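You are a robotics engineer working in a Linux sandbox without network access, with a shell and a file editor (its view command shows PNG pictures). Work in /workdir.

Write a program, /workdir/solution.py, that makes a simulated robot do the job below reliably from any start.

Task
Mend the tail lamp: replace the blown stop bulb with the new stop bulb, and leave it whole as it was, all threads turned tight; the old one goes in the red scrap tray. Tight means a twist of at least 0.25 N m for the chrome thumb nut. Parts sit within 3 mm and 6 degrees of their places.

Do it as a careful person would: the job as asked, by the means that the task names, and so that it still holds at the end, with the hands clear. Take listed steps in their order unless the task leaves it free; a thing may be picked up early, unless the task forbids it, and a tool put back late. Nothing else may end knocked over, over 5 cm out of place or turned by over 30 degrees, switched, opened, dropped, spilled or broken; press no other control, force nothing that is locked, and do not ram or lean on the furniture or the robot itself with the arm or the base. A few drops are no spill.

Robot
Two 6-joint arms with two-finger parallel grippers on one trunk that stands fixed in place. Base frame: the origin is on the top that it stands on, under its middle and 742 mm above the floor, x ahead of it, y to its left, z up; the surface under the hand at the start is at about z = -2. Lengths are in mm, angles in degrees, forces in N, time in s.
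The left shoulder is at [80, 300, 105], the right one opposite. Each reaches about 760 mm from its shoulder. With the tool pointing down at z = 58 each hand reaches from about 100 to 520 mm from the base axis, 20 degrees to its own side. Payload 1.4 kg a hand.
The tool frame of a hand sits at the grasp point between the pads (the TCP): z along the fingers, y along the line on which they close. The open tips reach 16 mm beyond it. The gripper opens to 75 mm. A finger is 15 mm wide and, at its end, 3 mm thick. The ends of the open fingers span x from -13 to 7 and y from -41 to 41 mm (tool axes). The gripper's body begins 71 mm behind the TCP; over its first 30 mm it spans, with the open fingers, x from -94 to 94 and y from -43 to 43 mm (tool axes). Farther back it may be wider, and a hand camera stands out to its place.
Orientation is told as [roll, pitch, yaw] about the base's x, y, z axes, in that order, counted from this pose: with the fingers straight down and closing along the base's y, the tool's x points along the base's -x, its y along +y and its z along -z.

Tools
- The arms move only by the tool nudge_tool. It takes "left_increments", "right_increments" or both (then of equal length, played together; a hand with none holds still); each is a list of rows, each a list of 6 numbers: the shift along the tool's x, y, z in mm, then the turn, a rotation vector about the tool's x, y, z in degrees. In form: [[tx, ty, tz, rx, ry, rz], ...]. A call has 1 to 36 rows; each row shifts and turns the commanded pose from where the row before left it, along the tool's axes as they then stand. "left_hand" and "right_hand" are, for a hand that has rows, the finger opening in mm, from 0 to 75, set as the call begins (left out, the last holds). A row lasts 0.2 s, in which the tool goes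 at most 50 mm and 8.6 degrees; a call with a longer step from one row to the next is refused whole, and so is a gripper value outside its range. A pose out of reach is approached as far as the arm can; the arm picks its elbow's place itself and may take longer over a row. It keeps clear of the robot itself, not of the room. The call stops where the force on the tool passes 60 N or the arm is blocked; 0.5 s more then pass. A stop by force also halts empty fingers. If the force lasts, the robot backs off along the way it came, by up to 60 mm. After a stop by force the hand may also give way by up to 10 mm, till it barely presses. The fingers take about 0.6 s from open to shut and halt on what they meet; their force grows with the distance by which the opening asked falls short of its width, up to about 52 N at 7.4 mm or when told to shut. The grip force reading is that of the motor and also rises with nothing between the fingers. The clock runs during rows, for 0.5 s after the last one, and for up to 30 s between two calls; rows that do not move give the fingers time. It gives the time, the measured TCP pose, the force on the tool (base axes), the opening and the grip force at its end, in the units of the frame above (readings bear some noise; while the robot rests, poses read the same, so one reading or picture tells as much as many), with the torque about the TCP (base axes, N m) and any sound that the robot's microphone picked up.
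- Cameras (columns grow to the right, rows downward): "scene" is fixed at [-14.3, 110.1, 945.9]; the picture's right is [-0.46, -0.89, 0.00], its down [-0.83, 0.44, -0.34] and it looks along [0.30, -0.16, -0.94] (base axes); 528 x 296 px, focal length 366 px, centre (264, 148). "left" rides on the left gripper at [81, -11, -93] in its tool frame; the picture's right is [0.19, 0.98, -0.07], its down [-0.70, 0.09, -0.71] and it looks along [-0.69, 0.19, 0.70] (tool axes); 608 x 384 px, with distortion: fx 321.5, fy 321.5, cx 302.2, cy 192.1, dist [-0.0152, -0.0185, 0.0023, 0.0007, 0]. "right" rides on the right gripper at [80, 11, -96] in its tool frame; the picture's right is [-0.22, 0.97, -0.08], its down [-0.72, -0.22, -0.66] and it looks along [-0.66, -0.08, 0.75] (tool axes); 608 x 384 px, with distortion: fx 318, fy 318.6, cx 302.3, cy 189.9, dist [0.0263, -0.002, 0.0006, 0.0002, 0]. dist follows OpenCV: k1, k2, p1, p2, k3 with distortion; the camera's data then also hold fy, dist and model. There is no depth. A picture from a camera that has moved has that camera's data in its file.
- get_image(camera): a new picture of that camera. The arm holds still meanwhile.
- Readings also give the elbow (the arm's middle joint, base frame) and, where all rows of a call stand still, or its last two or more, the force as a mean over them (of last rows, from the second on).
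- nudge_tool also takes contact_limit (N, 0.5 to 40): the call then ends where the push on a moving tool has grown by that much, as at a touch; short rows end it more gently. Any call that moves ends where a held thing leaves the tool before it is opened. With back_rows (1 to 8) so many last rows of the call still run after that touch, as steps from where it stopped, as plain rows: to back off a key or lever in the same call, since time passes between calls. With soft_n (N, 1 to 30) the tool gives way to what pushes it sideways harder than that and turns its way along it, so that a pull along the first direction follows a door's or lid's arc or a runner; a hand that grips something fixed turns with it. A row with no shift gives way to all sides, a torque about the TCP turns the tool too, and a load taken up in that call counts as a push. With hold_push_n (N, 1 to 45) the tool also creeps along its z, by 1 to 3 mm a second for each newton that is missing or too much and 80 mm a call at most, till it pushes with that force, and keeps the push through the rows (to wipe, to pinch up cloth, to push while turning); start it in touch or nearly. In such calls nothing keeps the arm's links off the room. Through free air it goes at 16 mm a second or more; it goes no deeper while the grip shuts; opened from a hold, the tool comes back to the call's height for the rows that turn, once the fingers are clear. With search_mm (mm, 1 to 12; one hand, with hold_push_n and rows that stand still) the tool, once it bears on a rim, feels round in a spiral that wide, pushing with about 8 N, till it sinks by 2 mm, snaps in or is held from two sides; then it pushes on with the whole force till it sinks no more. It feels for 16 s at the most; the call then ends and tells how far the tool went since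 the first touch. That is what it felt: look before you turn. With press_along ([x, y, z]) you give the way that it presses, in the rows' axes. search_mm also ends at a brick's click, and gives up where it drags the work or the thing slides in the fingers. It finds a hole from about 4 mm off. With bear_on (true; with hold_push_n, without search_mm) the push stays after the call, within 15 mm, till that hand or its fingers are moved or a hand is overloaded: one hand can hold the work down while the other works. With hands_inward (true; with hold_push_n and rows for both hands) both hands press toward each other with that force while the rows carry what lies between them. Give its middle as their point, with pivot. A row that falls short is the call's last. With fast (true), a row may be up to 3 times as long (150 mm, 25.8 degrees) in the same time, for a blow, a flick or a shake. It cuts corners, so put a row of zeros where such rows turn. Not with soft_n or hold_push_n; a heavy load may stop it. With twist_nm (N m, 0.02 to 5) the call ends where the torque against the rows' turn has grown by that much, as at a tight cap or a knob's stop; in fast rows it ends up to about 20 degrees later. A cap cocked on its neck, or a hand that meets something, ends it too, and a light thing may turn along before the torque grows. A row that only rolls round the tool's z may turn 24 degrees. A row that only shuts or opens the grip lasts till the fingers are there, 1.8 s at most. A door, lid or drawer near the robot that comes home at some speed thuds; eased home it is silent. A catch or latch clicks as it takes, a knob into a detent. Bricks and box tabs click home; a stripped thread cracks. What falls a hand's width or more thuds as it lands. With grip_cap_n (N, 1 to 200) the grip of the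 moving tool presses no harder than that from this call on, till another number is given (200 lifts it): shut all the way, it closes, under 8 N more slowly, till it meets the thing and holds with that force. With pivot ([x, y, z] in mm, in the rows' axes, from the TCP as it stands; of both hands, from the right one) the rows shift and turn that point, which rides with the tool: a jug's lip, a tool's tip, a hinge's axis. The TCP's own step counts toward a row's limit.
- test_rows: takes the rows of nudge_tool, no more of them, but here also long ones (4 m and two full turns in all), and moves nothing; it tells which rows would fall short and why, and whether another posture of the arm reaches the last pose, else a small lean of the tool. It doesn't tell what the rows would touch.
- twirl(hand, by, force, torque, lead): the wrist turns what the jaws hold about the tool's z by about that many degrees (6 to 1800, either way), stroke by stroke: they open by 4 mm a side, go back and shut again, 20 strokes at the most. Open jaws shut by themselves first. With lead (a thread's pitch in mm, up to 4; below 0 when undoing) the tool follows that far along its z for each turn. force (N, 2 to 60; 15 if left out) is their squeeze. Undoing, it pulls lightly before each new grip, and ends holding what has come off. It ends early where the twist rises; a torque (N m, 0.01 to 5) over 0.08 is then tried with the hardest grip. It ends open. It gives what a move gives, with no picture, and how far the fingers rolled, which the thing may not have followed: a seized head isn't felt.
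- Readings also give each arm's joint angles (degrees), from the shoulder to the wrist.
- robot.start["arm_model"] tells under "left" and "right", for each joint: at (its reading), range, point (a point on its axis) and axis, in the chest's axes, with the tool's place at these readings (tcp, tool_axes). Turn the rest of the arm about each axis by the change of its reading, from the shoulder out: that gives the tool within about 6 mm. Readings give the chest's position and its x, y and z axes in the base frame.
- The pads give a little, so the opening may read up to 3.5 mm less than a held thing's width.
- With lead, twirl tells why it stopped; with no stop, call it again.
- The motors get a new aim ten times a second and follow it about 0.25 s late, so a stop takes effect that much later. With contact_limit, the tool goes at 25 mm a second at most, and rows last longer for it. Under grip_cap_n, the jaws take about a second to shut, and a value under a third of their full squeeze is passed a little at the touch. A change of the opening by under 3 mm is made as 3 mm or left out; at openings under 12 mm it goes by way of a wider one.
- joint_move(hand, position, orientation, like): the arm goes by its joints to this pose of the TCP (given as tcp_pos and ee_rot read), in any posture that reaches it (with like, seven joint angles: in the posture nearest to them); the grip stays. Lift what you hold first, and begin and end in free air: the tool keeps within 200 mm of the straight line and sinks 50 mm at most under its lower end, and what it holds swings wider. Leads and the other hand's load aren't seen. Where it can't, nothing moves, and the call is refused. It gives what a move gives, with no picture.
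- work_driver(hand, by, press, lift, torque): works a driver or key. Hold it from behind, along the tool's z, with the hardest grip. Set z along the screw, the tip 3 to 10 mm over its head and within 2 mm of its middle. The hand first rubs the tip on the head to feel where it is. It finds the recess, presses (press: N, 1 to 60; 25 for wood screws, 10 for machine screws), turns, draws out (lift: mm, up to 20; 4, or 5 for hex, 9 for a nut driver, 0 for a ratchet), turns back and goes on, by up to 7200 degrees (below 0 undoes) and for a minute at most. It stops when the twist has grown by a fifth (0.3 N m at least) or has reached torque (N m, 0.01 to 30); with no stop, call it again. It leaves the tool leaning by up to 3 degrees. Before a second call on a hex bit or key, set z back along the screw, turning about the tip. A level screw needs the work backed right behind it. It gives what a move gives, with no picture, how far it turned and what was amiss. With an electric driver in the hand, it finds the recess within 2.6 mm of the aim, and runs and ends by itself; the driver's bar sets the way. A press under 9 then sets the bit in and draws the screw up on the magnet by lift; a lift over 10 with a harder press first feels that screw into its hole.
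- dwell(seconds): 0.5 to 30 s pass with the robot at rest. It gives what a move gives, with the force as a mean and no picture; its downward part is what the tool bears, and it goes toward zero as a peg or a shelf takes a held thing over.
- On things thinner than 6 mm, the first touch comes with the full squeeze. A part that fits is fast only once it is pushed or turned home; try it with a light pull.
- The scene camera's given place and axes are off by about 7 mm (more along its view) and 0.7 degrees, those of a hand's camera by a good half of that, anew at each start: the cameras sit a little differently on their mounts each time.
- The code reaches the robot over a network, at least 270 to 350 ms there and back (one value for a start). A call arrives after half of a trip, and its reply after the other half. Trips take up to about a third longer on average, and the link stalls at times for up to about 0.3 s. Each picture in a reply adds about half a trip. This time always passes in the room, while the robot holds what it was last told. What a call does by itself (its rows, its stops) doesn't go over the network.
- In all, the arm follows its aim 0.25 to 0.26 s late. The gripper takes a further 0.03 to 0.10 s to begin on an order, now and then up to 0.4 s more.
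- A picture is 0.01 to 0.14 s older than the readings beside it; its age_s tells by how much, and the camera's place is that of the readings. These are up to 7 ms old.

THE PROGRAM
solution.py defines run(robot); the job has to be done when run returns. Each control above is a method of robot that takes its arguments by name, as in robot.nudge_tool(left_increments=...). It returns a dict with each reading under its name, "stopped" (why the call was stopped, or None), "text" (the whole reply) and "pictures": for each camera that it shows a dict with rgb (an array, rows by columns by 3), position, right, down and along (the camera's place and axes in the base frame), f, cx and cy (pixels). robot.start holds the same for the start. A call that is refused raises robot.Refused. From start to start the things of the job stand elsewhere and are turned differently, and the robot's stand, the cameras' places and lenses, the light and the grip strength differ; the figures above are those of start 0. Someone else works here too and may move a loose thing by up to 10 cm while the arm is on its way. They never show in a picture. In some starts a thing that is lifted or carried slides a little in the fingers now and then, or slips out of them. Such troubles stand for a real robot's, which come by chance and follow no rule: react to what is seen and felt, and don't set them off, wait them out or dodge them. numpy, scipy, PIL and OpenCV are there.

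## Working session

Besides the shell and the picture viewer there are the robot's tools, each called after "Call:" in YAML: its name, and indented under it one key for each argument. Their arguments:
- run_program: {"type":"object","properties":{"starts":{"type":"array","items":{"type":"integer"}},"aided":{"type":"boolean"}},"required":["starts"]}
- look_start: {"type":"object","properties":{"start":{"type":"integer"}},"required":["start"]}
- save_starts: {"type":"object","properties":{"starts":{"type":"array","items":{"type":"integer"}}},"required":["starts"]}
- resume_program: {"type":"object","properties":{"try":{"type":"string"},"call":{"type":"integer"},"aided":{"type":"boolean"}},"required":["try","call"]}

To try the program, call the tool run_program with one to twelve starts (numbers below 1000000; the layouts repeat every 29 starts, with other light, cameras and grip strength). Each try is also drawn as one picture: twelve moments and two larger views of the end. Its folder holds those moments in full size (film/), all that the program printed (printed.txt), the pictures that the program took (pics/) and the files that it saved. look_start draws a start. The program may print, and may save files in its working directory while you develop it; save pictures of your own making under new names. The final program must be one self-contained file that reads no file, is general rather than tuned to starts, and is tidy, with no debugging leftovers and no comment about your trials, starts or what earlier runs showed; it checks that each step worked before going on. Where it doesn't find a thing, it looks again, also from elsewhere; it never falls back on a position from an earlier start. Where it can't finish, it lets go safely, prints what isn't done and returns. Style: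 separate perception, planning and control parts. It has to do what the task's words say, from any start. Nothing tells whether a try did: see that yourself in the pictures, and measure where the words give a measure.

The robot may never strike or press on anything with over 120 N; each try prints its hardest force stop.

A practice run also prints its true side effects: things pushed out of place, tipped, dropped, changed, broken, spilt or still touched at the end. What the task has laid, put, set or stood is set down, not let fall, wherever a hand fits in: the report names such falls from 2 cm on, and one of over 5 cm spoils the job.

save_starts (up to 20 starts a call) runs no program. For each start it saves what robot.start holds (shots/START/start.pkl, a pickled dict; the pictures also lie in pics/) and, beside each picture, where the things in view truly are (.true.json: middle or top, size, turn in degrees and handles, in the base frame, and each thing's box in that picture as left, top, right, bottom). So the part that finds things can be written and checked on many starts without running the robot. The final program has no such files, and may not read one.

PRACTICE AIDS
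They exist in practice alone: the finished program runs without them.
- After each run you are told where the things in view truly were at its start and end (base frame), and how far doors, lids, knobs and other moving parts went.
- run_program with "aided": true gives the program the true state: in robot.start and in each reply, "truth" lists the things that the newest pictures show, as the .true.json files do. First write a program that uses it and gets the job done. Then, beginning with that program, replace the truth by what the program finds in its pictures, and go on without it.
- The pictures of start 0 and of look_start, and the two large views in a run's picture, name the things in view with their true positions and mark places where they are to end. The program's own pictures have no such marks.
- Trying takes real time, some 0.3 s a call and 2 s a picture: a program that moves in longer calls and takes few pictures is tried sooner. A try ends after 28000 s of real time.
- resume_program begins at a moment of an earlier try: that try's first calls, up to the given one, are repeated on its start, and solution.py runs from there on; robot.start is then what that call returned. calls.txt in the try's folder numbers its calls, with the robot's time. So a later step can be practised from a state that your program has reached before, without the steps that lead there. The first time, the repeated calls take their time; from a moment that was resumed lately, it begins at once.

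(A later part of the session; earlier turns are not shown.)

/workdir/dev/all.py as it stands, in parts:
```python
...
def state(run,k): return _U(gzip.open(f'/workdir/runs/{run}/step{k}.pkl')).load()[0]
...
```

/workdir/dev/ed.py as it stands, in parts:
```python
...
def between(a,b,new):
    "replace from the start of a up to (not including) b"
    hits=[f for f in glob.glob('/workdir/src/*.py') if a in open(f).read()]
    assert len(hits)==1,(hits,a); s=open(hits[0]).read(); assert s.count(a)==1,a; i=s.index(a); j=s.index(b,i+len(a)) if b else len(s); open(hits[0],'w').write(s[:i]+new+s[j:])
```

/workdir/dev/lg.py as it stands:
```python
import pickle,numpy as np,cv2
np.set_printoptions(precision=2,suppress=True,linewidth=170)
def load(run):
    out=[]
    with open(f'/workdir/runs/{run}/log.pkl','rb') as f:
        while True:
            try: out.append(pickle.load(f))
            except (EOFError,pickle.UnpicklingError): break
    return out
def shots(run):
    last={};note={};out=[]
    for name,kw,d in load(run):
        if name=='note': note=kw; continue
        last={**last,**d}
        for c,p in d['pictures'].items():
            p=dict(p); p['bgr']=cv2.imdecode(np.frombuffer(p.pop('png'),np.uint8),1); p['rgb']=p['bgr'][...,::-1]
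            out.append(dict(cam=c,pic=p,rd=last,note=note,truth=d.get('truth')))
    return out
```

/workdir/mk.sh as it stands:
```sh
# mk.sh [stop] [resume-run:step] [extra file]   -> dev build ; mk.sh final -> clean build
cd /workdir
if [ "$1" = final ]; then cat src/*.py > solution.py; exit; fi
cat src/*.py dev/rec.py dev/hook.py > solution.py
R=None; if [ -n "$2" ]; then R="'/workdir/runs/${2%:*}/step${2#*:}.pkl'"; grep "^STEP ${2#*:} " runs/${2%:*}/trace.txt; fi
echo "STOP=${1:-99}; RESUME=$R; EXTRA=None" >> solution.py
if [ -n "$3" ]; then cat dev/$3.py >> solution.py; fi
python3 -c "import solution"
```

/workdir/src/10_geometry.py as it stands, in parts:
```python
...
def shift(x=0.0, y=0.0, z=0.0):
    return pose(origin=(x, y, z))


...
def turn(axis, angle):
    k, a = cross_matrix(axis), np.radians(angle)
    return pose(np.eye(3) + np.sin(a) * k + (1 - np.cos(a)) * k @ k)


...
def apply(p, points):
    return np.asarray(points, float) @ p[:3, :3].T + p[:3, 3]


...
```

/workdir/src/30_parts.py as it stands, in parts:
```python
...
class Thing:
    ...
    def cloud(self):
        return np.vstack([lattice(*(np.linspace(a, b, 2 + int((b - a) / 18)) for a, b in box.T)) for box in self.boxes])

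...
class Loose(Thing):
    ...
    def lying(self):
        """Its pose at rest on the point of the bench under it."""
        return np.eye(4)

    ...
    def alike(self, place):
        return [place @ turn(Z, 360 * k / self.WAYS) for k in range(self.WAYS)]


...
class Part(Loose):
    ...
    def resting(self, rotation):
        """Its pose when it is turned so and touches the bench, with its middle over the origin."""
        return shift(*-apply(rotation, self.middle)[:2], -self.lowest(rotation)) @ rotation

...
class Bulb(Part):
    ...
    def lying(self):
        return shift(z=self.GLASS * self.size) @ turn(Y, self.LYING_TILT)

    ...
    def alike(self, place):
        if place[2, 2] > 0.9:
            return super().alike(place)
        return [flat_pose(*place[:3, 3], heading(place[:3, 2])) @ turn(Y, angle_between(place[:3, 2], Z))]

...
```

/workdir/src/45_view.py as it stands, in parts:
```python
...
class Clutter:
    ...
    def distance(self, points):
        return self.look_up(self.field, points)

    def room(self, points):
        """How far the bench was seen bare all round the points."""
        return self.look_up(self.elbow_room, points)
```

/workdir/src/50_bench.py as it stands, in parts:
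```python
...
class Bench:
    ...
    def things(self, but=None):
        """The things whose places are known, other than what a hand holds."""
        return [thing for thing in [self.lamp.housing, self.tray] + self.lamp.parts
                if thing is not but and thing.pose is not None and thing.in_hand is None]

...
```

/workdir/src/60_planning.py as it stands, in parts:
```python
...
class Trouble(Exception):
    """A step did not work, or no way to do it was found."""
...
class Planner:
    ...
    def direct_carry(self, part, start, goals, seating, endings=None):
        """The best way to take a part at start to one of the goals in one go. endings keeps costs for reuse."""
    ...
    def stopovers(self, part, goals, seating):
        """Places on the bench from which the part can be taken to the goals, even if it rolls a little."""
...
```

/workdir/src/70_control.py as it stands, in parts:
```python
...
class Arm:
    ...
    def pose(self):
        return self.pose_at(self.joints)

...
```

```bash
cd /workdir && cat src/50_bench* src/70_control*; cat dev/x6.py; cat dev/hook.py; cat dev/s.sh dev/d.sh
```

```text
# ======================================================================
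# Perception: all that is known of the bench
# ======================================================================

class Bench:
    """Keeps track of the hands, the lamp, the loose things and the clutter, picture by picture."""

    def __init__(self, mounts, lamp):
        self.calibration = Calibration(mounts, lamp)
        self.lamp, self.tray = Lamp(self.calibration.lamp), Tray("scrap tray")
        self.colours, self.clutter = {}, None

    def things(self, but=None):
        """The things whose places are known, other than what a hand holds."""
        return [thing for thing in [self.lamp.housing, self.tray] + self.lamp.parts
                if thing is not but and thing.pose is not None and thing.in_hand is None]

    def bulk(self, but=None, margin=0.0):
        return sum((thing.bulk(margin).at(thing.pose) for thing in self.things(but)), Shape())

    def mast(self):
        """The camera mast between the arms, as rods."""
        foot, collar, top = apply(self.calibration.stand, [[0, 0, 0], [0, 0, 55], [-30, 0, 500]])
        return [(foot, collar, 62), (collar, top, 30)]

    def scene_view(self, picture, joints):
        """The fixed camera's view, set right by where it shows the lamp."""
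        view = View("scene", picture, self.calibration.stand @ picture.stated)
        fit = view.fit(self.lamp.shape(), self.lamp.housing.pose, [15, 15, 0.01, 0.01, 0.01, 1])
        if fit.match > 0.3:
            view.camera = self.lamp.housing.pose @ inverse(fit.place)
        rods = self.mast() + [r for side in SIDES for r in self.calibration.linkages[side].rods(joints[side])]
        view.robot = sum((rod(a, b, radius + 10) for a, b, radius in rods), Shape()).at(inverse(view.camera))
        return view

    def hand_view(self, side, picture, joints, opening, load):
        linkages, mount = self.calibration.linkages, self.calibration.mounts[side]
        camera = linkages[side].tool_pose(joints[side]) @ mount
        hand = hand_bulk(opening) + (load.bulk(1.5).at(load.in_hand) if load else Shape())
        rods = self.mast() + [r for s in SIDES for r in linkages[s].rods(joints[s])[:2 if s == side else 4]]
        body = sum((rod(*r) for r in rods if distance_to_rod(camera[:3, 3], *r) > 25), Shape())
        return View(side, picture, camera, hand.at(inverse(mount)) + body.at(inverse(camera)), joints[side])

    def fit_lamp(self, view):
        return Fit(view.picture, self.lamp.shape(), *self.calibration.expect(view.name, view.joints), view.robot)

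    def sight(self, view):
        """Learns what it can from the lamp in a hand's view; returns the tool's present play."""
        fit, play = self.fit_lamp(view), np.zeros(6)
        if fit.count > 60 and fit.match > 0.31 + 10 / fit.count:
            play = self.calibration.add(view.name, view.joints, fit)
            self.lamp.resize(self.calibration.size)
        self.place_camera(view, play)
        return play

    def place_camera(self, view, play=np.zeros(6)):
        tool = self.calibration.linkages[view.name].tool_pose(view.joints) @ from_step(play)
        view.camera = tool @ self.calibration.mounts[view.name]

    def calibrate(self, views):
        """Takes in the first views, the plainest one first."""
        fits = [self.fit_lamp(view) for view in views]
        for index in np.argsort([(0.35 - fit.match) * fit.count for fit in fits]):
            self.sight(views[index])
        for view in views:
            self.place_camera(view)

    def learn_colours(self, views):
        for name in {view.name for view in views}:
            self.colours[name] = BenchColour([view for view in views if view.name == name], self.bulk())

    def map_clutter(self, views):
        self.clutter = Clutter(views, self.colours, self.bulk(margin=3), self.calibration.stand)

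    def note(self, thing, place, view):
        """Takes in where a view shows a thing, and what else it shows of the bench."""
        thing.pose = place
        self.clutter.fill_in(view, self.colours[view.name], self.bulk(margin=3))

    def search(self, thing, view):
        others = self.bulk(but=thing, margin=1) + self.clutter.leaflet
        return Search(view, thing, self.colours[view.name].bare(view), others)

    def leads(self, thing, views):
        """Points where the views show something like the thing, the likeliest first."""
        found = [c for view in views for c in self.search(thing, view).candidates((200, 0), 640)]
        leads = []
        while found:
            best, _ = max(found, key=lambda c: sum(score ** 3 for place, score in found if distance(place, c[0]) < 30))
            leads.append(best[:3, 3])
            found = [c for c in found if distance(c[0], best) > 50]
        return leads

    def follow_load(self, part, view, opening):
        """Finds how a part lies in the fingers now; tells whether it was seen."""
        tool = view.camera @ inverse(self.calibration.mounts[view.name])
        view = View(view.name, view.picture, view.camera, hand_bulk(opening).at(inverse(view.camera) @ tool))
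        pads = inverse(part.in_hand) @ shift(z=9)
        fits = [view.fit(part.shape, tool @ part.in_hand, part.steadied(spread_about(pads, np.multiply(part.SLACK, k))),
                         self.bulk()) for k in (1, [3, 1, 3, 1, 4, 1])]
        best = fits[1] if fits[1].merit > fits[0].merit + 0.06 else fits[0]
        if best.sure:
            part.in_hand = inverse(tool) @ best.pose
        return best.sure

    def height_in_seat(self, part, view, expected):
        """How far above its seat a part is seen, square over it; None if it isn't seen so."""
        spread = part.steadied(np.diag(part.PLAY))
        fit = view.fit(part.shape, raised(part.seat, expected), spread, self.bulk(but=part))
        offset = step_between(part.seat, fit.pose)
        square = np.linalg.norm(offset[:2]) < 2.8 and np.linalg.norm(offset[3:]) < 5
        return offset[2] if fit.sure and square and self.search(part, view).has_colour(fit.pose) else None

    def hunt(self, part, views):
        """The pose of a part that has fallen on the lamp, by its edges in several views; or None."""
        others = self.lamp.shape().at(self.lamp.housing.pose).blank()
        others += self.lamp.amber_lens.bulk(1).at(self.lamp.amber_lens.pose)
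        wide, tight = (part.steadied(spread_about(shift(*part.middle), np.repeat(sigmas, 3)))
                       for sigmas in ((8, 9 - part.SPAN / 25), (0.9, 1.5)))
        fits = [view.fit(part.shape, guess, wide, others, 2)
                for view, guess in zip(itertools.cycle(views), part.mishaps(300))]
        searches = [self.search(part, view) for view in views]

        def possible(place):
            gaps = np.min([thing.distance(apply(place, part.cloud())) for thing in self.things(but=part)], axis=0)
            return np.mean(gaps < 0) < 0.3 and all(search.has_colour(place) for search in searches)

        best, most, tried = None, 15.0 * len(views), []
        for fit in sorted(fits, key=lambda fit: -fit.evidence):
            marks = apply(fit.pose, [part.middle, part.middle + 20 * Z])
            if len(tried) == 30 or any(np.abs(marks - other).max() < 3 for other in tried):
                continue
            tried.append(marks)
            for second in views:
                place = second.fit(part.shape, fit.pose, np.hstack([2 * fit.doubt, tight]), others, 2).pose
                again = [view.fit(part.shape, place, tight, others, 1) for view in views]
                evidence = sum(f.evidence for f in again if f.count)
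                if evidence > max(most, 0.18 * sum(f.count + 10 for f in again)) and possible(place):
                    best, most = place, evidence
        return best

    def is_bare(self, view, points):
        """Whether nothing shows on the bench at those of the points that are in sight."""
        valid = view.uncovered(self.bulk(margin=2))
        covered = view.read(valid * self.colours[view.name].covered(view), points)
        return (covered > 0.7).sum() < 3 + 0.01 * len(points)


# ======================================================================
# Control: the arms
# ======================================================================

class Link:
    """The calls to the robot, and its latest readings."""

    def __init__(self, robot):
        self.robot, self.readings = robot, dict(robot.start)

    def call(self, name, **arguments):
        try:
            reply = getattr(self.robot, name)(**arguments)
        except self.robot.Refused as refusal:
            raise Trouble(f"{name} was refused: {refusal}") from None
        self.readings.update(reply)
        return reply

    def picture(self, camera):
        return Picture(self.call("get_image", camera=camera)["pictures"][camera])


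class Arm:
    """Moves one hand to true poses, through its calibrated linkage.

    aim holds the commanded joints. A joint sticks until its aim is BREAKAWAY ahead, and then jumps.
    Held back, it presses by STIFFNESS, in N m a degree.
    """

    STILL = [0.0] * 6
    BREAKAWAY = np.array([0.2, 0.65, 0.4, 0.36, 0.32, 0.42])
    STIFFNESS = np.array([1.4, 1.4, 1.4, 0.175, 0.175, 0.175])
    SWING, SHOULDER, ELBOW, WRIST, _, ROLL = np.eye(6)

    def __init__(self, link, side):
        self.link, self.side = link, side
        self.nominal = self.linkage = Linkage(side)
        self.aim, self.play, self.load = self.joints, np.zeros(6), None

    def reading(self, name):
        return np.array(self.link.readings[f"{self.side}_{name}"], float)

    @property
    def read_pose(self):
        axes = Rotation.from_euler("xyz", self.reading("ee_rot"), degrees=True).as_matrix()
        return pose(axes, self.reading("tcp_pos")) @ FINGERS_DOWN

    @property
    def joints(self):
        return self.nominal.joints_for(self.read_pose)

    @property
    def pose(self):
        return self.pose_at(self.joints)

    @property
    def opening(self):
        return float(self.reading("gripper_width"))

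    def pose_at(self, q):
        return self.linkage.tool_pose(q) @ from_step(self.play)

    def joints_for(self, tool):
        return self.linkage.joints_for(tool @ inverse(from_step(self.play)))

    # ------------------------------------------------------------------ in free air

    def nudge(self, rows, opening=None, bearing=False, **options):
        """Plays rows. bearing tells that the hand may be held back by what it touches."""
        options[f"{self.side}_increments"] = [[round(float(v), 4) for v in row] for row in rows]
        if opening is not None:
            options[f"{self.side}_hand"] = float(np.clip(opening, 0, 75))
        reply = self.link.call("nudge_tool", **options)
        reply["cut short"] = bool(reply["stopped"]) or "out of reach" in reply["text"]
        if reply["cut short"] or not (bearing or np.abs(self.aim - self.joints).max() > 5):
            self.accept_sag()
        if self.load and self.opening < self.load.width / 2:
            part = self.let_go()
            part.go_astray()
            raise Trouble(f"the {part.name} slipped out of the fingers")
        return reply

    def accept_sag(self):
        """Counts what the joints trail by, beyond their friction, as lasting."""
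        self.aim = self.joints + (self.aim - self.joints).clip(-self.BREAKAWAY, self.BREAKAWAY)

    def follow(self, path, stride=30.0, rest=0, **options):
        """Runs through the joint readings in path, at most stride mm a row."""
        rows, aims = [], [self.aim]
        for goal in path + path[-1:] * rest:
            for count in itertools.count(1):
                leg = np.linspace(aims[-1], goal, count + 1)
                poses = [self.nominal.tool_pose(q) for q in leg]
                steps = np.array([step_between(a, b) for a, b in zip(poses, poses[1:])])
                if (np.linalg.norm(steps.reshape(-1, 2, 3), axis=2) <= [stride, min(8.0, stride)]).all():
                    break
            rows, aims = rows + list(steps), aims + list(leg[1:])
        for first in range(0, len(rows), 36):
            self.aim = aims[min(first + 36, len(rows))]
            reply = self.nudge(rows[first:first + 36], **options)
            if reply["cut short"]:
                break
        return reply

    def trace(self, poses, stride=10.0, **options):
        """Leads the tool through poses, each joint ahead by what its friction holds back."""
        path, last, lead = [], self.joints, (self.aim - self.joints).clip(-self.BREAKAWAY, self.BREAKAWAY)
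        for tool in poses:
            q = self.joints_for(tool)
            lead = np.clip(lead + 3 * (q - last), -0.7 * self.BREAKAWAY, 0.7 * self.BREAKAWAY)
            path.append(q + lead)
            last = q
        return self.follow(path, stride, **options)

    def line(self, goal, stride=10.0, **options):
        """Moves the tool straight to a pose."""
        start = self.pose
        step = step_between(start, goal)
        count = 1 + int(max(np.linalg.norm(step[:3]) / min(12, 3 * stride), np.linalg.norm(step[3:]) / 7))
        return self.trace([start @ from_step(step * k / count) for k in range(1, count + 1)], stride, **options)

    def creep(self, change, **options):
        """Turns some joints a little, through their friction; the others stay stuck."""
        way, lead = np.sign(change), self.aim - self.joints
        wanted = self.joints + change + way * np.maximum(way * lead, 0.55 * self.BREAKAWAY)
        self.follow([np.where(way, wanted, self.aim)], 2.5, rest=1, **options)

    def settle(self, goal, within=1.0, tries=4):
        """Brings the tool to rest within so many millimetres and degrees of a pose."""
        for _ in range(tries):
            if np.linalg.norm(step_between(self.pose, goal).reshape(2, 3), axis=1).max() < within:
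                break
            error = self.joints_for(goal) - self.joints
            self.creep(error * (np.abs(error) > 0.3 * self.BREAKAWAY))

    def dip(self, goal, depth):
        """Lines the load up just above a pose, and dips it that far beyond with the shoulder alone."""
        part = self.load
        outward = turn(Z, -heading(goal[:3, 3] - self.linkage.foot[:3, 3]))

        def miss(q):
            """How far its tip has to go outward, sideways and up, and its ends round."""
            place = self.pose_at(q) @ part.in_hand
            twist = np.radians(wrap(heading(goal[:3, 0]) - heading(place[:3, 0])))
            return np.r_[apply(outward, apply(goal, part.tip) - apply(place, part.tip)), twist * part.SPAN]

        def cure(q, error, chosen, outward_joint=self.WRIST):
            joints = np.array([outward_joint, self.SWING, self.SHOULDER, self.ROLL])[chosen]
            slopes = np.array([miss(q) - miss(q + 0.1 * joint) for joint in joints]).T * 10
            return np.linalg.solve(slopes[chosen], error[chosen]) @ joints

        for tries in range(16):
            q = self.joints
            gap, error = -miss(q)[2], miss(q + cure(q, miss(q), [2]))
            amiss = np.abs(error) > part.PRECISION * (1 + tries / 10)
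            if not amiss.any():
                break
            error[2], amiss[2] = 4 - gap, True
            change = cure(q, 0.7 * error, amiss, self.WRIST if tries % 6 < 4 else self.ELBOW)
            self.creep(change * (1 - self.SHOULDER) if 2.7 < gap < 6.5 else change)
        self.creep(cure(self.joints, miss(self.joints) - depth, [2]), bearing=True)

    # ------------------------------------------------------------------ in touch

    def ease(self):
        """Takes back the push with which the hand bears on something."""
        self.follow([self.joints], 4)

    def rub(self, push=3.0, pull=1.8):
        """Bears lightly on the load's tip and pulls it round, harder and harder, so that it slides in."""
        part, q = self.load, self.joints
        here, *near = (apply(self.pose_at(p) @ part.in_hand, part.tip) for p in [q, *(q + 0.1 * np.eye(6))])
        give = np.degrees(np.array(near) - here) / 100 / self.STIFFNESS[:, None]
        twist = self.ROLL * part.SPAN / 45
        path = [self.aim + give @ [k * pull * np.cos(25 * k), k * pull * np.sin(25 * k), -push]
                + twist * np.sin(15 * k) * k for k in np.linspace(0.1, 1, 28)]
        self.follow(path + [self.aim - give @ Z], 12, rest=1, bearing=True)

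    def bear_down(self, force):
        """Pushes straight down until a sound is heard or that force is reached, then eases off."""
        start, aim, depth = self.pose, self.aim, 0.0
        for _ in range(8):
            depth += np.clip(force - self.reading("force")[2], 4, 16)
            reply = self.trace([raised(start, -depth)], 4, bearing=True, rest=2)
            if reply["cut short"] or reply.get("heard") or self.reading("force")[2] > force:
                break
        self.follow([aim], 6, rest=1, bearing=True)

    def tug(self):
        """Pulls lightly upward. Tells whether what the fingers hold came along; if not, eases off."""
        start, aim = self.pose, self.aim
        self.line(raised(start, 8), 4, bearing=True, rest=1)
        if self.pose[2, 3] > start[2, 3] + 4:
            return True
        self.follow([aim], 8, bearing=True)
        return False

    # ------------------------------------------------------------------ fingers

    def set_fingers(self, opening):
        self.nudge([self.STILL], opening)

    def grip(self, force):
        self.nudge([self.STILL] * 4, 0.0, bearing=True, grip_cap_n=float(force))
        return self.opening

    def take_up(self, part):
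        """Notes that the part now goes with the hand, in the middle between its fingers."""
        in_hand = inverse(self.pose) @ part.pose
        self.load, part.in_hand, part.seated = part, shift(y=-in_hand[1, 3]) @ in_hand, False

    def let_go(self):
        part, self.load = self.load, None
        part.pose, part.in_hand = self.pose @ part.in_hand, None
        return part


def _drop(j,arm):
    p=arm.load; arm.load=None; arm.set_fingers(min(75,p.width+12)); arm.nudge([arm.STILL]*3); arm.load=p
    try: arm.set_fingers(0); say('DROP failed'); 
    except Trouble: pass
def _tests(j,n,L):
    goals=[(p,0.) for p in n.alike(n.seat)]
    for off,yaw in L:
        say('DROPTEST',n.name,off,yaw)
        def go():
            if not n.seated: j.locate(n)
            arm=j.fetch(n,goals,True); j.hover(arm,[(p@turn(Z,yaw),0.) for p in n.alike(n.seat@shift(*off))]); _drop(j,arm)
        j.attempt(go)
def EXTRA(j):
    l=j.bench.lamp
    _tests(j,l.lens,(((1,1,0),2),((8,9,10),15),((0,-27,10),30)))
    j.attempt(lambda:j.put_on(l.lens)); j.attempt(lambda:j.take_off(l.lens))
    _tests(j,l.old_bulb,(((1,1,0),0),((3,-3,0),0),((45,3,5),0),((0,-60,20),0)))
    j.attempt(lambda:j.scrap(l.old_bulb))
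import io as _io, traceback as _tb, os as _os
class _P(_pk.Pickler):
    def persistent_id(s,o):
        if isinstance(o,type) and globals().get(o.__name__) is o: return o.__name__
        if isinstance(o,Link): return '@link'
        if isinstance(o,View): return '@none'
class _U(_pk.Unpickler):
    def persistent_load(s,n): return s.link if n=='@link' else None if n=='@none' else globals()[n]
def _p(T): return None if T is None else f'{np.array2string(T[:3,3],precision=1,suppress_small=True)} tilt {angle_between(T[:3,2],Z):.1f} yaw {heading(T[:3,0]):.1f}'
def _wrap(cls,name,after=None,before=None):
    f=getattr(cls,name)
    def g(*a,**k):
        if before: before(*a,**k)
        t=_time.process_time(); r=f(*a,**k); _G['dt']=_time.process_time()-t
        if after: after(r,*a,**k)
        return r
    setattr(cls,name,g)
_G={}
_TN={'nut':'chrome thumb nut','surround':'chrome lamp surround','red lens':'red tail lens','amber lens':'amber tail lens','blown':'blown stop bulb','new':'new stop bulb','tray':'red scrap tray'}
def _truth(thing,T):
    rec=_G['rec']; G=_G.get('G')
    if G is None or T is None: return ''
    n=next(v for k,v in _TN.items() if k in thing.name); b=thing.boxes; c=apply(T,(b[:,0].min(0)+b[:,1].max(0))/2+(Z if 'bulb' in n else 0))
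    L=[(c-apply(G,t['centre']),t) for t in rec.things().get(n,[])]
    if not L: return ''
    d,t=min(L,key=lambda x:np.linalg.norm(x[0])); return f" ERR {d.round(1)} ttilt {t['tilt']}"
def _fit(r,f,pic,shape,guess,spread,screen=Shape(),tries=4):
    t=Trace(pic,shape,f.place,screen); dump('fit',dict(n=getattr(pic,'n',0),px=t.pixels.astype(np.float32),match=f.match),{'pictures':{}}); _G['fit']=f; _G['best']=max(_G.get('best',0),f.merit); _G.setdefault('fits',[]).append((round(float(f.match),2),f.count)); del _G['fits'][:-3]
_wrap(Fit,'__init__',_fit)
_wrap(Link,'picture',lambda r,s,c:setattr(r,'n',_G['rec'].n))
_m=lambda:f"m{_G['fit'].match:.2f}/{_G['fit'].count}"
_wrap(Bench,'sight',lambda r,b,v:say('sight',v.picture.n,v.name,_m(),'play',r,'size',round(b.calibration.size*260,1),'z',b.calibration.stand[2,3].round(1)))
_wrap(Bench,'follow_load',lambda r,b,p,v,o:say('inhand',p.name,_G['fits'][-2:],step_between(_G['ih'],p.in_hand),_truth(p,v.camera@inverse(b.calibration.mounts[v.name])@p.in_hand)),lambda b,p,v,o:_G.update(ih=p.in_hand))
_wrap(Bench,'height_in_seat',lambda r,b,p,v,h:say('inseat',p.name,v.picture.n,_m(),'NO' if r is None else '',step_between(p.seat,_G['fit'].pose),_truth(p,_G['fit'].pose)))
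_wrap(Bench,'leads',lambda r,b,t,v:say('leads',t.name,[p[:2].round().tolist() for p in r[:5]],round(_G['dt'],1)))
_wrap(Search,'confirm',lambda r,s,g,*a,**k:say('confirm',s.thing.name,s.view.picture.n,_m(),'score',s.scores(g if r is None else r)[0].round(2),'NO '+_p(g) if r is None else _p(r),'' if r is None else (r-g)[:3,3].round(1),_truth(s.thing,r)))
_wrap(Search,'find',lambda r,s,m,*a:say('confirm',s.thing.name,s.view.picture.n,f"m{_G['best']:.2f}",'score',0 if r is None else s.scores(r)[0].round(2),'NO' if r is None else _p(r),_truth(s.thing,r)),lambda *a:_G.update(best=0))
_wrap(Bench,'hunt',lambda r,b,p,v:say('hunt',p.name,[x.picture.n for x in v],_p(r),_truth(p,r),round(_G['dt']),'s; truth',[(apply(_G['G'],t['centre']).round(),t['tilt']) for k,n in _TN.items() if k in p.name for t in _G['rec'].things().get(n,[])]),lambda b,p,v:_save(f'hunt{v[0].picture.n}.pkl',(b,p,[(x.picture.n,x.camera) for x in v])))
def _save(name,o):
    import gzip
    with gzip.open(name,'wb',1) as f: _P(f).dump(o)
_wrap(Planner,'carry',lambda r,s,p,g,*a,**k:say('carry',p.name,r.side,round(r.cost,1),'direct' if r.goals is g else 'RELAY',_p(r.start@r.grasp@FINGERS_DOWN),round(_G['dt'],1),'s'))
_wrap(Planner,'stroke',lambda r,s,n:say('stroke',r.side,r.yaws[[0,-1]],_p(r.tool(0,0)@FINGERS_DOWN)))
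_wrap(Worker,'hover',lambda r,s,a,g:say('hover',a.load.name,_p(r[0]),'q',a.joints.round()))
_wrap(Worker,'release',before=lambda s,a,*x,**k:say('release',a.load.name,_p(a.pose@a.load.in_hand),'vs seat',((a.pose@a.load.in_hand)-a.load.seat)[:3,3]))
_wrap(Arm,'settle',lambda r,a,g,*x,**k:say('  settled',step_between(a.pose,g)))
_wrap(Arm,'ease',before=lambda a:a.load and say('ease at',_rel(a),a.reading('force')))
_rel=lambda a:np.r_[apply(a.pose@a.load.in_hand,a.load.tip)-apply(a.load.seat,a.load.tip),angle_between((a.pose@a.load.in_hand)[:3,2],Z),wrap(heading((a.pose@a.load.in_hand)[:3,0])-heading(a.load.seat[:3,0]),180)*(a.load.SPAN>0)]
for _n in ('rub','bear_down','dip'): _wrap(Arm,_n,lambda r,a,*x,_n=_n,**k:say(_n,_G['rec'].n-_G['n0'],'calls',_rel(a),a.reading('force')),lambda *x,**k:_G.update(n0=_G['rec'].n))
_wrap(Tray,'holds_bulb',lambda r,t,v:say('holds',v.picture.n,r))
_wrap(Search,'has_colour',lambda r,s,p:r or _G.get('hunting') or say('NOCOLOUR',s.thing.name,s.view.picture.n))
_wrap(Bench,'hunt',lambda *a:_G.update(hunting=0),lambda *a:_G.update(hunting=1))
_wrap(Arm,'tug',lambda r,a:say('  tug',r))
def _tr(s,*a):
    Exception.__init__(s,*a); say('TROUBLE',_G['rec'].n,*a)
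    if 'not to be found' in a[0] or _G['rec'].n>1400: raise SystemError('dev stop')
Trouble.__init__=_tr
def run(robot):
    import gzip
    rec=_G['rec']=Rec(robot); skip=0
    if RESUME:
        u=_U(gzip.open(RESUME)); u.link=Link(rec); job,skip,rec.n,_G['G']=u.load(); job.views=[]
        for t in [job.bench.lamp.housing]+job.bench.lamp.parts: t.design=t.outline()
        C=job.bench.clutter
        if not hasattr(C,'unseen'):
            C.floor=C.points[:,:,0]; C.unseen=(C.heights==60)&(C.floor[...,0]<200); m=(C.floor[...,0]<130)&(abs(abs(C.floor[...,1])-295)<135); C.heights[m]=C.heights[m].clip(0,10); C._measure()
    else: job=Repair(rec)
    plain=Repair.steps
    def steps(s):
        for k,(name,action) in enumerate(plain(s)):
            if k<skip: continue
            if k==1 and not RESUME and robot.start.get('truth'):
                T={t['name']:t for t in robot.start['truth']}; t=T['chrome lamp surround']; N=[np.array(x['centre']) for x in robot.start['truth'] if 'nut' in x['name']]
                yaw=t['yaw']+(wrap(heading(N[1]-N[0])-t['yaw'],180) if len(N)>1 else 0)
                _G['G']=s.bench.lamp.housing.pose@inverse(flat_pose(*t['centre'][:2],t['centre'][2]-57.2*t['size'][0]/260,yaw)); say('true size',t['size'])
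            if k:
                with gzip.open(f'step{k}.pkl','wb',1) as f: _P(f).dump((s,k,rec.n,_G.get('G')))
            say('STEP',k,name,'call',rec.n,'t',s.link.readings['time_s'],'cpu',round(_time.process_time()))
            if k>=STOP: return
            yield name,action
    Repair.steps=steps
    try: EXTRA(job) if EXTRA else job.run()
    except Exception: say(_tb.format_exc()); raise
    say('END',rec.n)
# s.sh run-prefix : troubles, big in-hand shifts, dips
for d in /workdir/runs/$1*; do echo "== $(basename $d)" $(awk '/^STEP/{printf "%s@%s ",$2,$(NF-4)}' $d/trace.txt); awk '/^STEP/{s=$2} /^TROUBLE|^Traceback|Error/{print s": "$0} /^dip/{n[s]++} /^rub/{r[s]++} /RELAY/{print s": RELAY"} /heard: (thud|crack)|left the|slipped/{print s": "$1,substr($0,index($0,">>"),110)} END{for(k in n) printf "dips%s=%s/%s ",k,n[k],r[k]; print ""}' $d/trace.txt | cut -c1-150; python3 - $d <<'P'
import sys,re
for l in open(sys.argv[1]+'/trace.txt'):
    if l.startswith('inhand'):
        v=list(map(float,re.findall(r'\] \[([^\]]*)\]',l)[0].split()))
        if max(map(abs,v))>3: print('   ',l.strip()[:140])
P
done
python3 - $1 <<'P'
import sys,re,glob,math
for d in sorted(glob.glob(f'/workdir/runs/{sys.argv[1]}*')):
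    last={}
    for l in open(d+'/trace.txt'):
        m=re.match(r'confirm (.*) (\d+) m\S+ score \S+ \[([^\]]*)\]',l)
        if m:
            p=list(map(float,m[3].split()))
            if m[1] in last and math.dist(p,last[m[1]])>9: print('MOVED',d[-12:],m[1],m[2],last[m[1]],p)
            last[m[1]]=p
P
grep '^DROP\|^NOCOL\|^TROUBLE\|^hunt\|^carry\|^confirm\|^hover\|^STEP\|^END\|Error\|heard\|^inseat' /workdir/runs/$1*/trace.txt | grep -v '^inseat.*NO' | sed 's/ at the \(red\|amber\) end//; s/array//g; s/^  #.*>>//' | cut -c1-${2:-150}
```

```bash
cd /workdir && cat dev/ed.py && cat dev/all.py && cat dev/a1.py && ls runs | tail -8 && df -h /workdir | tail -1
```

```text
import glob
def rep(old,new,count=1):
    hits=[f for f in glob.glob('/workdir/src/*.py')+['/workdir/dev/hook.py'] if old in open(f).read()]
    assert len(hits)==1,(hits,old[:80]); s=open(hits[0]).read(); assert count==0 or s.count(old)==count,(s.count(old),old[:80]); open(hits[0],'w').write(s.replace(old,new))
def between(a,b,new):
    "replace from the start of a up to (not including) b"
    hits=[f for f in glob.glob('/workdir/src/*.py') if a in open(f).read()]
    assert len(hits)==1,(hits,a); s=open(hits[0]).read(); assert s.count(a)==1,a; i=s.index(a); j=s.index(b,i+len(a)) if b else len(s); open(hits[0],'w').write(s[:i]+new+s[j:])
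from lg import *
import glob,json,sys,time
exec(''.join(open(f).read() for f in sorted(glob.glob('/workdir/src/*.py'))))
def rpose(d,s): return pose(Rotation.from_euler('xyz',d[s+'_ee_rot'],degrees=True).as_matrix(),d[s+'_tcp_pos'])@FINGERS_DOWN
import gzip
class _U(pickle.Unpickler):
    def persistent_load(s,n): return None if n[0]=='@' else globals()[n]
def state(run,k): return _U(gzip.open(f'/workdir/runs/{run}/step{k}.pkl')).load()[0]
@functools.lru_cache(None)
def pics(run):
    rd={}; out={}
    for n,kw,d in load(run):
        rd={**rd,**d}
        if n=='get_image': out[d['n']]=(kw['camera'],d['pictures'][kw['camera']],rd)
    return out
def getview(run,n,bench):
    c,p,rd=pics(run)[n]; p=Picture(dict(p,rgb=cv2.imdecode(np.frombuffer(p['png'],np.uint8),1)[...,::-1])); q={s:Linkage(s).joints_for(rpose(rd,s)) for s in SIDES}
    v=bench.scene_view(p,q) if c=='scene' else bench.hand_view(c,p,q,rd[c+'_gripper_width'],None); v.rd=rd; return v
_s=open('/workdir/dev/sf.py').read(); exec(_s[_s.index('def draw'):_s.index("exec(open('/workdir/src/30")]); exec(_s[_s.index('def scan'):_s.index('def tagged')])
from all import *
np.set_printoptions(suppress=True,precision=1,linewidth=200)
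def why(P,side,q,opening,load=None):
    self=P; balls=hand_balls(side,round(opening))
    if load: balls=np.vstack([balls,np.pad(apply(load.in_hand,load.cloud()),((0,0),(0,1)))])
    pts=apply(P.linkage(side).tool_pose(q),balls[:,:3]); idle=P.linkage(SIDES[side=='right'])
    G={'floor':pts[:,2]+4,'clutter':P.bench.clutter.distance(pts)+1}
    for n,r in zip(['col','upper'],P.linkage(side).rods(q)[:2]): G[n]=distance_to_rod(pts,*r)-3
    for i,r in enumerate(P.bench.mast()): G[f'mast{i}']=distance_to_rod(pts,*r)-3
    for t in P.bench.things(): G[t.name]=t.distance(pts)
    n=min(G,key=lambda k:(G[k]-balls[:,3]).min()); i=(G[n]-balls[:,3]).argmin(); return n,round((G[n]-balls[:,3]).min(),1),balls[i],pts[i]
if __name__=='__main__':
    j=state('018_start2',6); P=j.planner; b=j.bench.lamp.new_bulb
    v=getview('018_start2',257,j.bench); goals=[(p,0.) for p in b.alike(b.seat)]
    c=P.carry(b,goals,True); q=P.linkage('left').joints_for(raised(c.start@c.grasp,b.RISE)); print(v.joints,q)
    for x in np.linspace(v.joints,q,8): print(why(P,'left',x,75))
    for h in (30,65,110): print(P.lifted('left',v.joints,h),P.lifted('left',q,h),why(P,'left',P.lifted('left',q,h),75))
    j=state('018_start1',4); P=j.planner; b=j.bench.lamp.lens; v=getview('018_start1',223,j.bench); sp=j.spots_for(b); c=P.carry(b,sp,False); b.in_hand=inverse(c.grasp); b.seated=False
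    g=P.destination('left',b,c.grasp,sp)[1];q=P.linkage('left').joints_for(raised(g@c.grasp,b.RISE)); print(v.joints,q,g[:3,3])
    for x in np.linspace(v.joints,q,8): print(why(P,'left',x,45,b))
    for h in (30,65,110): print(P.lifted('left',v.joints,h),P.lifted('left',q,h),why(P,'left',P.lifted('left',q,h),45,b))
022_start123
022_start124
022_start125
022_start126
023_start120
024_start120
025_start120
026_start120
/dev/vda        252G  3.3G   78G   4% /
```

```bash
cd /workdir && cat src/45_view.py
```

```text
# ======================================================================
# Perception: finding things
# ======================================================================

class View:
    """A picture with its camera's pose on the bench.

    robot is the robot's bulk in the camera's axes, and joints are those of the arm that bears the camera.
    """

    def __init__(self, name, picture, camera, robot=Shape(), joints=None):
        self.name, self.picture, self.camera, self.robot, self.joints = name, picture, camera, robot, joints
        self.shows_load = False
        self.hsv = cv2.cvtColor(cv2.GaussianBlur(picture.rgb, (0, 0), 0.8), cv2.COLOR_RGB2HSV)
        self.pallor = self.hsv[..., 2] * (1 - self.hsv[..., 1])
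        reach = 3 if name == "scene" else 5
        even = cv2.medianBlur(picture.rgb, reach)
        self.tint = -np.diff(np.log(cv2.GaussianBlur(even, (0, 0), reach / 5) + 4), axis=2)

    def pixels(self, points):
        return self.picture.project(apply(inverse(self.camera), points))

    def shows(self, points):
        return self.picture.shows(apply(inverse(self.camera), points))

    def read(self, image, points):
        """The values of an image where the points show, and zero outside it."""
        pixels = (self.pixels(points) + 0.5).astype(int).clip(0, self.picture.size - 1)
        return image[pixels[..., 1], pixels[..., 0]] * self.shows(points)

    def ground(self, pixels, height=0.0):
        """Where the rays through the pixels come down to that height."""
        rays, eye = self.picture.rays(pixels) @ self.camera[:3, :3].T, self.camera[:3, 3]
        return eye + rays * (height - eye[2]) / np.minimum(rays[:, 2:], -0.02)

    def uncovered(self, things, step=4):
        """An image that is zero where the robot or these things show, and one elsewhere."""
        pixels = np.stack(np.meshgrid(*(np.arange(step / 2 - 0.5, n, step) for n in self.picture.size)), -1)
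        hidden = (self.robot.at(self.camera) + things).hides(self.ground(pixels.reshape(-1, 2)), self.camera[:3, 3])
        free = cv2.erode(1 - hidden.reshape(pixels.shape[:2]).astype(np.float32), np.ones((3, 3)))
        return cv2.resize(free, tuple(self.picture.size))

    def coloured(self, hue, spread, saturation):
        return ((1 - ramp(np.abs(wrap(self.hsv[..., 0] - hue)), spread, spread + 5))
                * ramp(self.hsv[..., 1], saturation - 0.08, saturation + 0.08))

    def fit(self, shape, guess, spread, others=Shape(), tries=4):
        """Fits a shape near a pose on the bench; the result's pose is on the bench too."""
        back = inverse(self.camera)
        spread = np.diag(spread) if np.ndim(spread) == 1 else spread
        fit = Fit(self.picture, shape, back @ guess, spread, self.robot + others.at(back), tries)
        fit.pose = self.camera @ fit.place
        return fit


def find_lamp(view):
    """The pose of the whole lamp, from an amber patch with a red one beside it, or None."""
    bright = view.hsv[..., 2] / np.median(view.hsv[..., 2])
    amber = view.coloured(31, 12, 0.64) * ramp(bright, 0.9, 1.3)
    red = view.coloured(357, 17, 0.56)
    top = lattice(np.linspace(-30, 30, 5), (-16, 0, 16), [Housing.PLATE_TOP + 28])
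    spots = lattice(range(60, 520, 5), range(-420, 420, 5), [0])
    shares = view.read(amber, spots[:, None] + np.vstack([ring(r, top[0, 2], corners=8) for r in (8, 18)])).mean(1)
    spots = spots[np.argsort(-shares)[:250]]
    guesses = []
    for yaw in range(0, 360, 6):
        near, far = (spots[:, None] + apply(turn(Z, yaw), top + x * X) for x in (0, 2 * Housing.SOCKET_X))
        scores = view.read(amber, near).mean(1) * view.read(red, far).mean(1)
        guesses += [(score, flat_pose(*spot, yaw) @ shift(Housing.SOCKET_X, 0, -5))
                    for score, spot in zip(scores, spots) if score > 0.25]
    if not guesses:
        return None
    best = max(score for score, _ in guesses)
    mean = np.mean([guess for score, guess in guesses if score > 0.85 * best], axis=0)
    fit = view.fit(Lamp(np.eye(4)).shape(), flat_pose(*mean[:3, 3], heading(mean[:3, 0])), [6, 6, 15, 1, 1, 4])
    if fit.match < 0.3:
        return None
    middle = view.ground(view.pixels(apply(fit.pose, 60 * Z)), 55)[0]
    return flat_pose(middle[0], middle[1], -5, heading(fit.pose[:3, 0]))


class BenchColour:
    """The tint of the bare bench in one camera."""

    def __init__(self, views, things):
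        points = lattice(range(80, 360, 8), range(-480, 480, 8), [0])
        tints = np.vstack([np.stack([view.read(view.tint[..., k], points) for k in (0, 1)], 1)
                           [view.read(view.uncovered(things), points) > 0.99] for view in views])
        self.mean, self.weight = np.median(tints, axis=0), np.eye(2) / 0.04 ** 2
        for _ in range(4):
            usual = tints[self._oddness(tints) < 2.6]
            self.mean = usual.mean(0)
            values, axes = np.linalg.eigh(np.cov(usual.T))
            self.weight = axes / (values + np.square([0.005, 0.025])) @ axes.T

    def _oddness(self, tints):
        return np.sqrt(((tints - self.mean) @ self.weight * (tints - self.mean)).sum(-1))

    def bare(self, view):
        """An image that is one where the bare bench shows."""
        return 1 - ramp(self._oddness(view.tint), 2.7, 4.3)

    def surely_bare(self, view):
        """As bare, without the patches that are brighter than the bench round them, as wooden things are."""
        bare, value = self.bare(view), cv2.GaussianBlur(view.hsv[..., 2], (0, 0), 1)
        shrink = 1 / 4 if view.name == "scene" else 1 / 12
        small = cv2.resize(value * bare + np.median(value[bare > 0.5]) * (1 - bare) if bare.max() > 0.5 else value,
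                           None, fx=shrink, fy=shrink, interpolation=cv2.INTER_AREA)
        usual = cv2.resize(ndimage.percentile_filter(small, 62, 19), tuple(view.picture.size))
        return cv2.blur(bare * (1 - ramp(value / (usual + 1), 1.13, 1.2)), (3, 3))

    def covered(self, view):
        """An image that is true where something shows that is no mere shadow."""
        return self._oddness(view.tint) > 7


class Search:
    """Looks for one loose thing in one view, by its colour and its figure against the bench."""

    def __init__(self, view, thing, bare, others):
        """bare is the image of the bare bench, others the bulk of the other things."""
        self.view, self.thing, self.others = view, thing, others
        self.valid = view.uncovered(others)
        self.tinted = self.valid * thing.colour(view)
        self.like, self.bare = self.tinted * (1 - bare), self.valid * bare
        self.inside, self.around = thing.size * thing.INSIDE, thing.size * thing.AROUND

    def scores(self, place, offsets=np.zeros((1, 3))):
        """From 0 to 1: how well it would match at that pose, moved by each of the offsets."""
        inside, around = (offsets[:, None] + apply(place, points) for points in (self.inside, self.around))
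        like, seen = (self.view.read(image, inside).mean(1) for image in (self.like, self.valid))
        bare, rim = (self.view.read(image, around).mean(1) for image in (self.bare, self.valid))
        return ((like / (seen + 0.03) * (bare + 0.02) / (rim + 0.05)) ** 2 * ramp(seen, 0.15, 0.5)
                * self.thing.likeness(self.view, place, offsets))

    def candidates(self, middle, radius):
        """Rough poses within radius of a point, the best first, each with its score."""
        rest = self.thing.lying()
        spots = np.mgrid[-radius:radius:3.0, -radius:radius:3.0, 0:1].reshape(3, -1).T
        spots = spots[np.linalg.norm(spots, axis=1) < radius] + [middle[0], middle[1], 0]
        heart = spots + apply(rest, self.inside[0]) * Z
        spots = spots[(self.view.read(self.like, heart) > 0.6) & (spots[:, 0] > 20)]
        if np.ptp(self.inside[:, 1]) < 25:
            spots = spots[self.view.read(self.valid - self.bare, spots[:, None] + ring(30, 10)).mean(1) < 0.55]
        spots = spots[np.random.default_rng(0).permutation(len(spots))[:1200]]
        rests = [turn(Z, yaw) @ rest for yaw in range(0, 360, self.thing.YAW_STEP)]
        offsets = np.array([spots - apply(place, self.inside[0]) * (X + Y) for place in rests])
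        scores = np.array([self.scores(place, some) for place, some in zip(rests, offsets)])
        found = []
        while len(found) < 3 and scores.max(initial=0) > 0.25:
            best = np.unravel_index(scores.argmax(), scores.shape)
            near = np.linalg.norm(offsets - offsets[best], axis=2) < 40
            yaws = wrap((np.arange(len(rests)) - best[0]) * self.thing.YAW_STEP)[:, None] + 0 * scores
            top = near & (np.abs(yaws) < 35) & (scores > 0.93 * scores[best])
            found.append((flat_pose(*offsets[top].mean(0), yaws[top].mean()) @ rests[best[0]], scores[best]))
            scores[near] = 0
        return found

    def fit(self, shape, guess):
        spread = self.thing.steadied(spread_about(inverse(pose(guess[:3, :3])), self.thing.DOUBT))
        return self.view.fit(shape, guess, spread, self.others)

    def confirm(self, guess):
        """Its exact pose near a guess, or None if it isn't there."""
        fit = self.fit(self.thing.shape, guess)
        return fit.pose if fit.sure and self.has_colour(fit.pose) else None

    def has_colour(self, place):
        """Whether its colour shows at that pose, as far as nothing hides it."""
        points = apply(place, self.inside)
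        return self.view.read(self.tinted, points).sum() >= 0.65 * self.view.read(self.valid, points).sum()

    def find(self, middle, radius):
        found = sorted(self.candidates(middle, radius), key=lambda c: distance(c[0], shift(*middle)) / 600 - c[1])
        for guess, _ in found:
            fit = max((self.fit(*guise) for guise in self.thing.guises(guess)), key=lambda fit: fit.evidence)
            if fit.sure and fit.merit + 0.3 * self.scores(fit.pose)[0] > self.thing.PROOF:
                return fit.pose
        return None


class Clutter:
    """How high unknown things stand on the bench, carved out by the rays that reach the bare bench."""

    CELL, CORNER, CELLS = 10.0, np.array([0.0, -720, 0]), (70, 145, 32)
    UNSEEN_HEIGHT, LEAFLET_SLOPE = 60.0, 1.4

    def __init__(self, views, colours, known, stand):
        """known is the bulk of the things that are kept track of one by one, stand the robot's base frame."""
        self.points = self.CORNER + self.CELL * np.moveaxis(np.indices(self.CELLS), 0, -1)
        self.floor = self.points[:, :, 0]
        free, blocked = np.zeros((2, *self.CELLS))
        for view in views:
            verdicts = view.read(view.uncovered(known) * (2 * colours[view.name].surely_bare(view) - 1), self.points)
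            free, blocked = free + (verdicts > 0.7), blocked + (verdicts < -0.5) * (0.5 if view.name == "scene" else 1)
        solid = (np.cumsum(free, axis=2) == 0) & (blocked > 0)
        heights = (solid * (self.points[..., 2] + self.CELL)).max(2)
        heights = np.minimum(heights, ndimage.grey_opening(heights, 3) + self.UNSEEN_HEIGHT)
        self.bare = free[..., 0] > 0
        self.unseen = ~self.bare & (blocked[..., 0] < 2)
        heights[self.unseen] = self.UNSEEN_HEIGHT
        ahead, aside, _ = np.moveaxis(apply(inverse(stand), self.floor), -1, 0)
        footplates = (ahead < 125) & (np.abs(np.abs(aside) - 295) < 135)
        self.heights = np.where(footplates, heights.clip(None, self.CELL), heights)
        self.leaflet = self._lean_leaflet()
        near_known = self._under(known, 6)
        self._swell(~(self.bare | self.unseen | footplates | near_known | self._under(self.leaflet, 6)))
        self.heights[near_known & self.unseen | self._under(known, 1)] = 0
        self._measure()

    def _under(self, bulk, cells):
        covered = bulk.hides(self.floor.reshape(-1, 3) - 20 * Z, 1e5 * Z).reshape(self.CELLS[:2])
        return ndimage.binary_dilation(covered, iterations=cells)

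    def _swell(self, cells):
        """Gives small things back what views that are a little off have carved away from them."""
        disc = np.hypot(*np.mgrid[-2:3, -2:3]) < 2.5
        swollen = ndimage.grey_dilation(cells * np.minimum(self.heights + 15, 80), footprint=disc)
        self.heights, self.bare = np.maximum(self.heights, swollen), self.bare & (swollen == 0)

    def _measure(self):
        self.field = self.CELL * (ndimage.distance_transform_edt(self.points[..., 2] >= self.heights[..., None]) - 0.5)
        self.elbow_room = self.CELL * ndimage.distance_transform_edt(self.bare)

    def _lean_leaflet(self):
        """Takes the longest straight foot of anything tall for that of the leaflet, which leans away.

        Sets the heights behind it to its slope, and returns its bulk.
        """
        floor = self.floor
        foot = floor[ndimage.binary_dilation(self.bare) & ~self.bare & (np.linalg.norm(floor, axis=2) < 620)
                     & ndimage.binary_dilation(self.heights > 200, iterations=2)]
        lines = [(np.abs((foot - point) @ turn(Z, yaw)[:3, 0]) < 7, yaw)
                 for yaw in range(-70, 71, 2) for point in foot[::3] if point @ turn(Z, yaw)[:3, 0] > 200]
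        on_line, yaw = max(lines, key=lambda line: line[0].sum(), default=(np.zeros(0), 0))
        if on_line.sum() < 15:
            return Shape()
        frame = flat_pose(*foot[on_line].mean(0), yaw) @ shift(-self.CELL)
        left, right = np.percentile(apply(inverse(frame), foot[on_line])[:, 1], [2, 98])
        behind, along, _ = np.moveaxis(apply(inverse(frame), floor), -1, 0)
        covered = (along > left - 60) & (along < right + 60) & (behind > -30)
        slope = self.LEAFLET_SLOPE * behind.clip(0) + 10
        self.heights[covered] = np.minimum(self.heights, slope)[covered]
        covered &= (along > left) & (along < right) & (behind > 5)
        self.heights[covered], self.bare[covered] = slope[covered], False
        return Shape.solid(lattice([0, 200], [left, right], [0]), lattice([200], [left, right], [280])).at(frame).blank()

    def look_up(self, table, points):
        where = np.moveaxis((points - self.CORNER) / self.CELL, -1, 0)[:table.ndim]
        return ndimage.map_coordinates(table, where, order=1, mode="nearest")

    def fill_in(self, view, colour, known):
        """Clears the places that were out of sight so far and that now show bare or hold a known thing."""
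        bare = view.read(view.uncovered(known) * colour.surely_bare(view), self.floor) > 0.85
        self.heights[self.unseen & (bare | self._under(known, 3))] = 0
        self._measure()

    def add(self, middle, radius, height):
        """Notes that something has turned up there."""
        cells = np.linalg.norm((self.floor - middle)[..., :2], axis=-1) <= radius
        self.heights, self.bare = np.maximum(self.heights, cells * height), self.bare & ~cells
        self._measure()

    def distance(self, points):
        return self.look_up(self.field, points)

    def room(self, points):
        """How far the bench was seen bare all round the points."""
        return self.look_up(self.elbow_room, points)
```

```bash
cd /workdir/dev && cat > /tmp/e.py <<'E'
import sys; sys.path.insert(0,'/workdir/dev')
from ed import *
between('    def carry(self, part, goals, seating):','    def stopovers(','''    def carry(self, part, goals, seating):
        """As direct_carry; where that fails, the goals are places from which it will work, or just other places."""
        def choices():
            yield goals, seating
            yield self.stopovers(part, goals, seating), False
            tilted = [turn(Y, tilt) for tilt in (25, 45, 90, 105)] + [pose(part.pose[:3, :3])]
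            for rest in [part.lying()] + [part.resting(rotation) for rotation in tilted if part.TUMBLES]:
                spots = self.spots(part, goals[0][0], rest=rest)
                yield [spot for spot in spots if distance(spot[0], part.pose) > 60], False

        for choice in choices():
            carry = self.direct_carry(part, part.pose, *choice)
            if carry.side:
                return carry
        raise Trouble(f"the {part.name} can't be reached")

''')
E
python3 /tmp/e.py; cd /workdir; sh dev/d.sh 026 170 | tail -14; sh mk.sh 99 020_start120:4 x6
```

```text
confirm red lens 308 m0.58 score 0.44 [355.9 -19.1  38.5] tilt 179.4 yaw -12.3  ERR [ 0.4 -0.4  1.4] ttilt 180
TROUBLE 308 the red lens can't be reached
confirm red lens 310 m0.53 score 0.28 [355.4 -18.6  39.6] tilt 179.5 yaw 167.3  ERR [-0.1 -0.2  2.5] ttilt 180
confirm red lens 312 m0.24 score 0 NO 
confirm red lens 314 m0.52 score 0.34 [355.8 -19.1  38.6] tilt 179.5 yaw -12.2  ERR [ 0.3 -0.4  1.5] ttilt 180
TROUBLE 314 the red lens can't be reached
confirm red lens 316 m0.55 score 0.31 [355.3 -18.6  39.6] tilt 179.5 yaw 167.3  ERR [-0.2 -0.3  2.5] ttilt 180
confirm red lens 318 m0.22 score 0 NO 
confirm red lens 320 m0.57 score 0.38 [355.9 -19.2  38.4] tilt 179.6 yaw 167.5  ERR [ 0.4 -0.5  1.3] ttilt 180
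TROUBLE 320 the red lens can't be reached
confirm red lens 322 m0.52 score 0.21 [355.4 -18.6  39.5] tilt 179.4 yaw -12.7  ERR [-0.1 -0.3  2.4] ttilt 180
confirm red lens 324 m0.23 score 0 NO 
confirm red lens 326 m0.51 score 0.43 [355.6 -19.2  38.6] tilt 179.5 yaw 167.8  ERR [ 0.1 -0.5  1.5] ttilt 180
TROUBLE 326 the red lens can't be reached
STEP 4 take off the red lens call 208 t 674.9 cpu 94
```

```bash
cd /workdir/dev && cat > mc.py <<'E'
from a1 import *
rng=np.random.default_rng(int(sys.argv[2]) if len(sys.argv)>2 else 0)
for d in sorted(glob.glob('/workdir/runs/'+sys.argv[1])):
    run=d.split('/')[-1]
    for k,get in ((6,lambda l:l.new_bulb),(7,lambda l:l.lens),(8,lambda l:l.surround),(9,lambda l:l.nuts[0]),(10,lambda l:l.nuts[1])):
        try: j=state(run,k)
        except FileNotFoundError: continue
        P=j.planner; p=get(j.bench.lamp); C=j.bench.clutter; C.floor=C.points[:,:,0]; p0=p.pose; n=0; out=[]
        for a in rng.permutation(np.arange(0,360,20)):
            p.pose=shift(*(rng.uniform(70,95)*turn(Z,a)[:3,0]))@p0; cl=apply(p.pose,p.cloud())
            g={t.name:t.distance(cl*(X+Y)+3*Z).min() for t in j.bench.things(but=p)}; g['clutter']=C.room(cl).min()-3
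            near=min(g,key=g.get)
            if g[near]<8: continue
            t=time.time(); goals=[(q,0.) for q in p.alike(p.seat)]
            try: c=P.carry(p,goals,True); out.append('d' if c.goals is goals else 'R')
            except Trouble: out.append(f'NO({p.pose[:2,3].round()},{near[:9]} {g[near]:.0f})')
            n+=1
            if n==6: break
        print(run[-3:],p.name[:12],' '.join(out),flush=True)
E
OMP_NUM_THREADS=1 nohup python3 mc.py '022*' > mc.txt 2>&1 &
```

```text
(no output)
```

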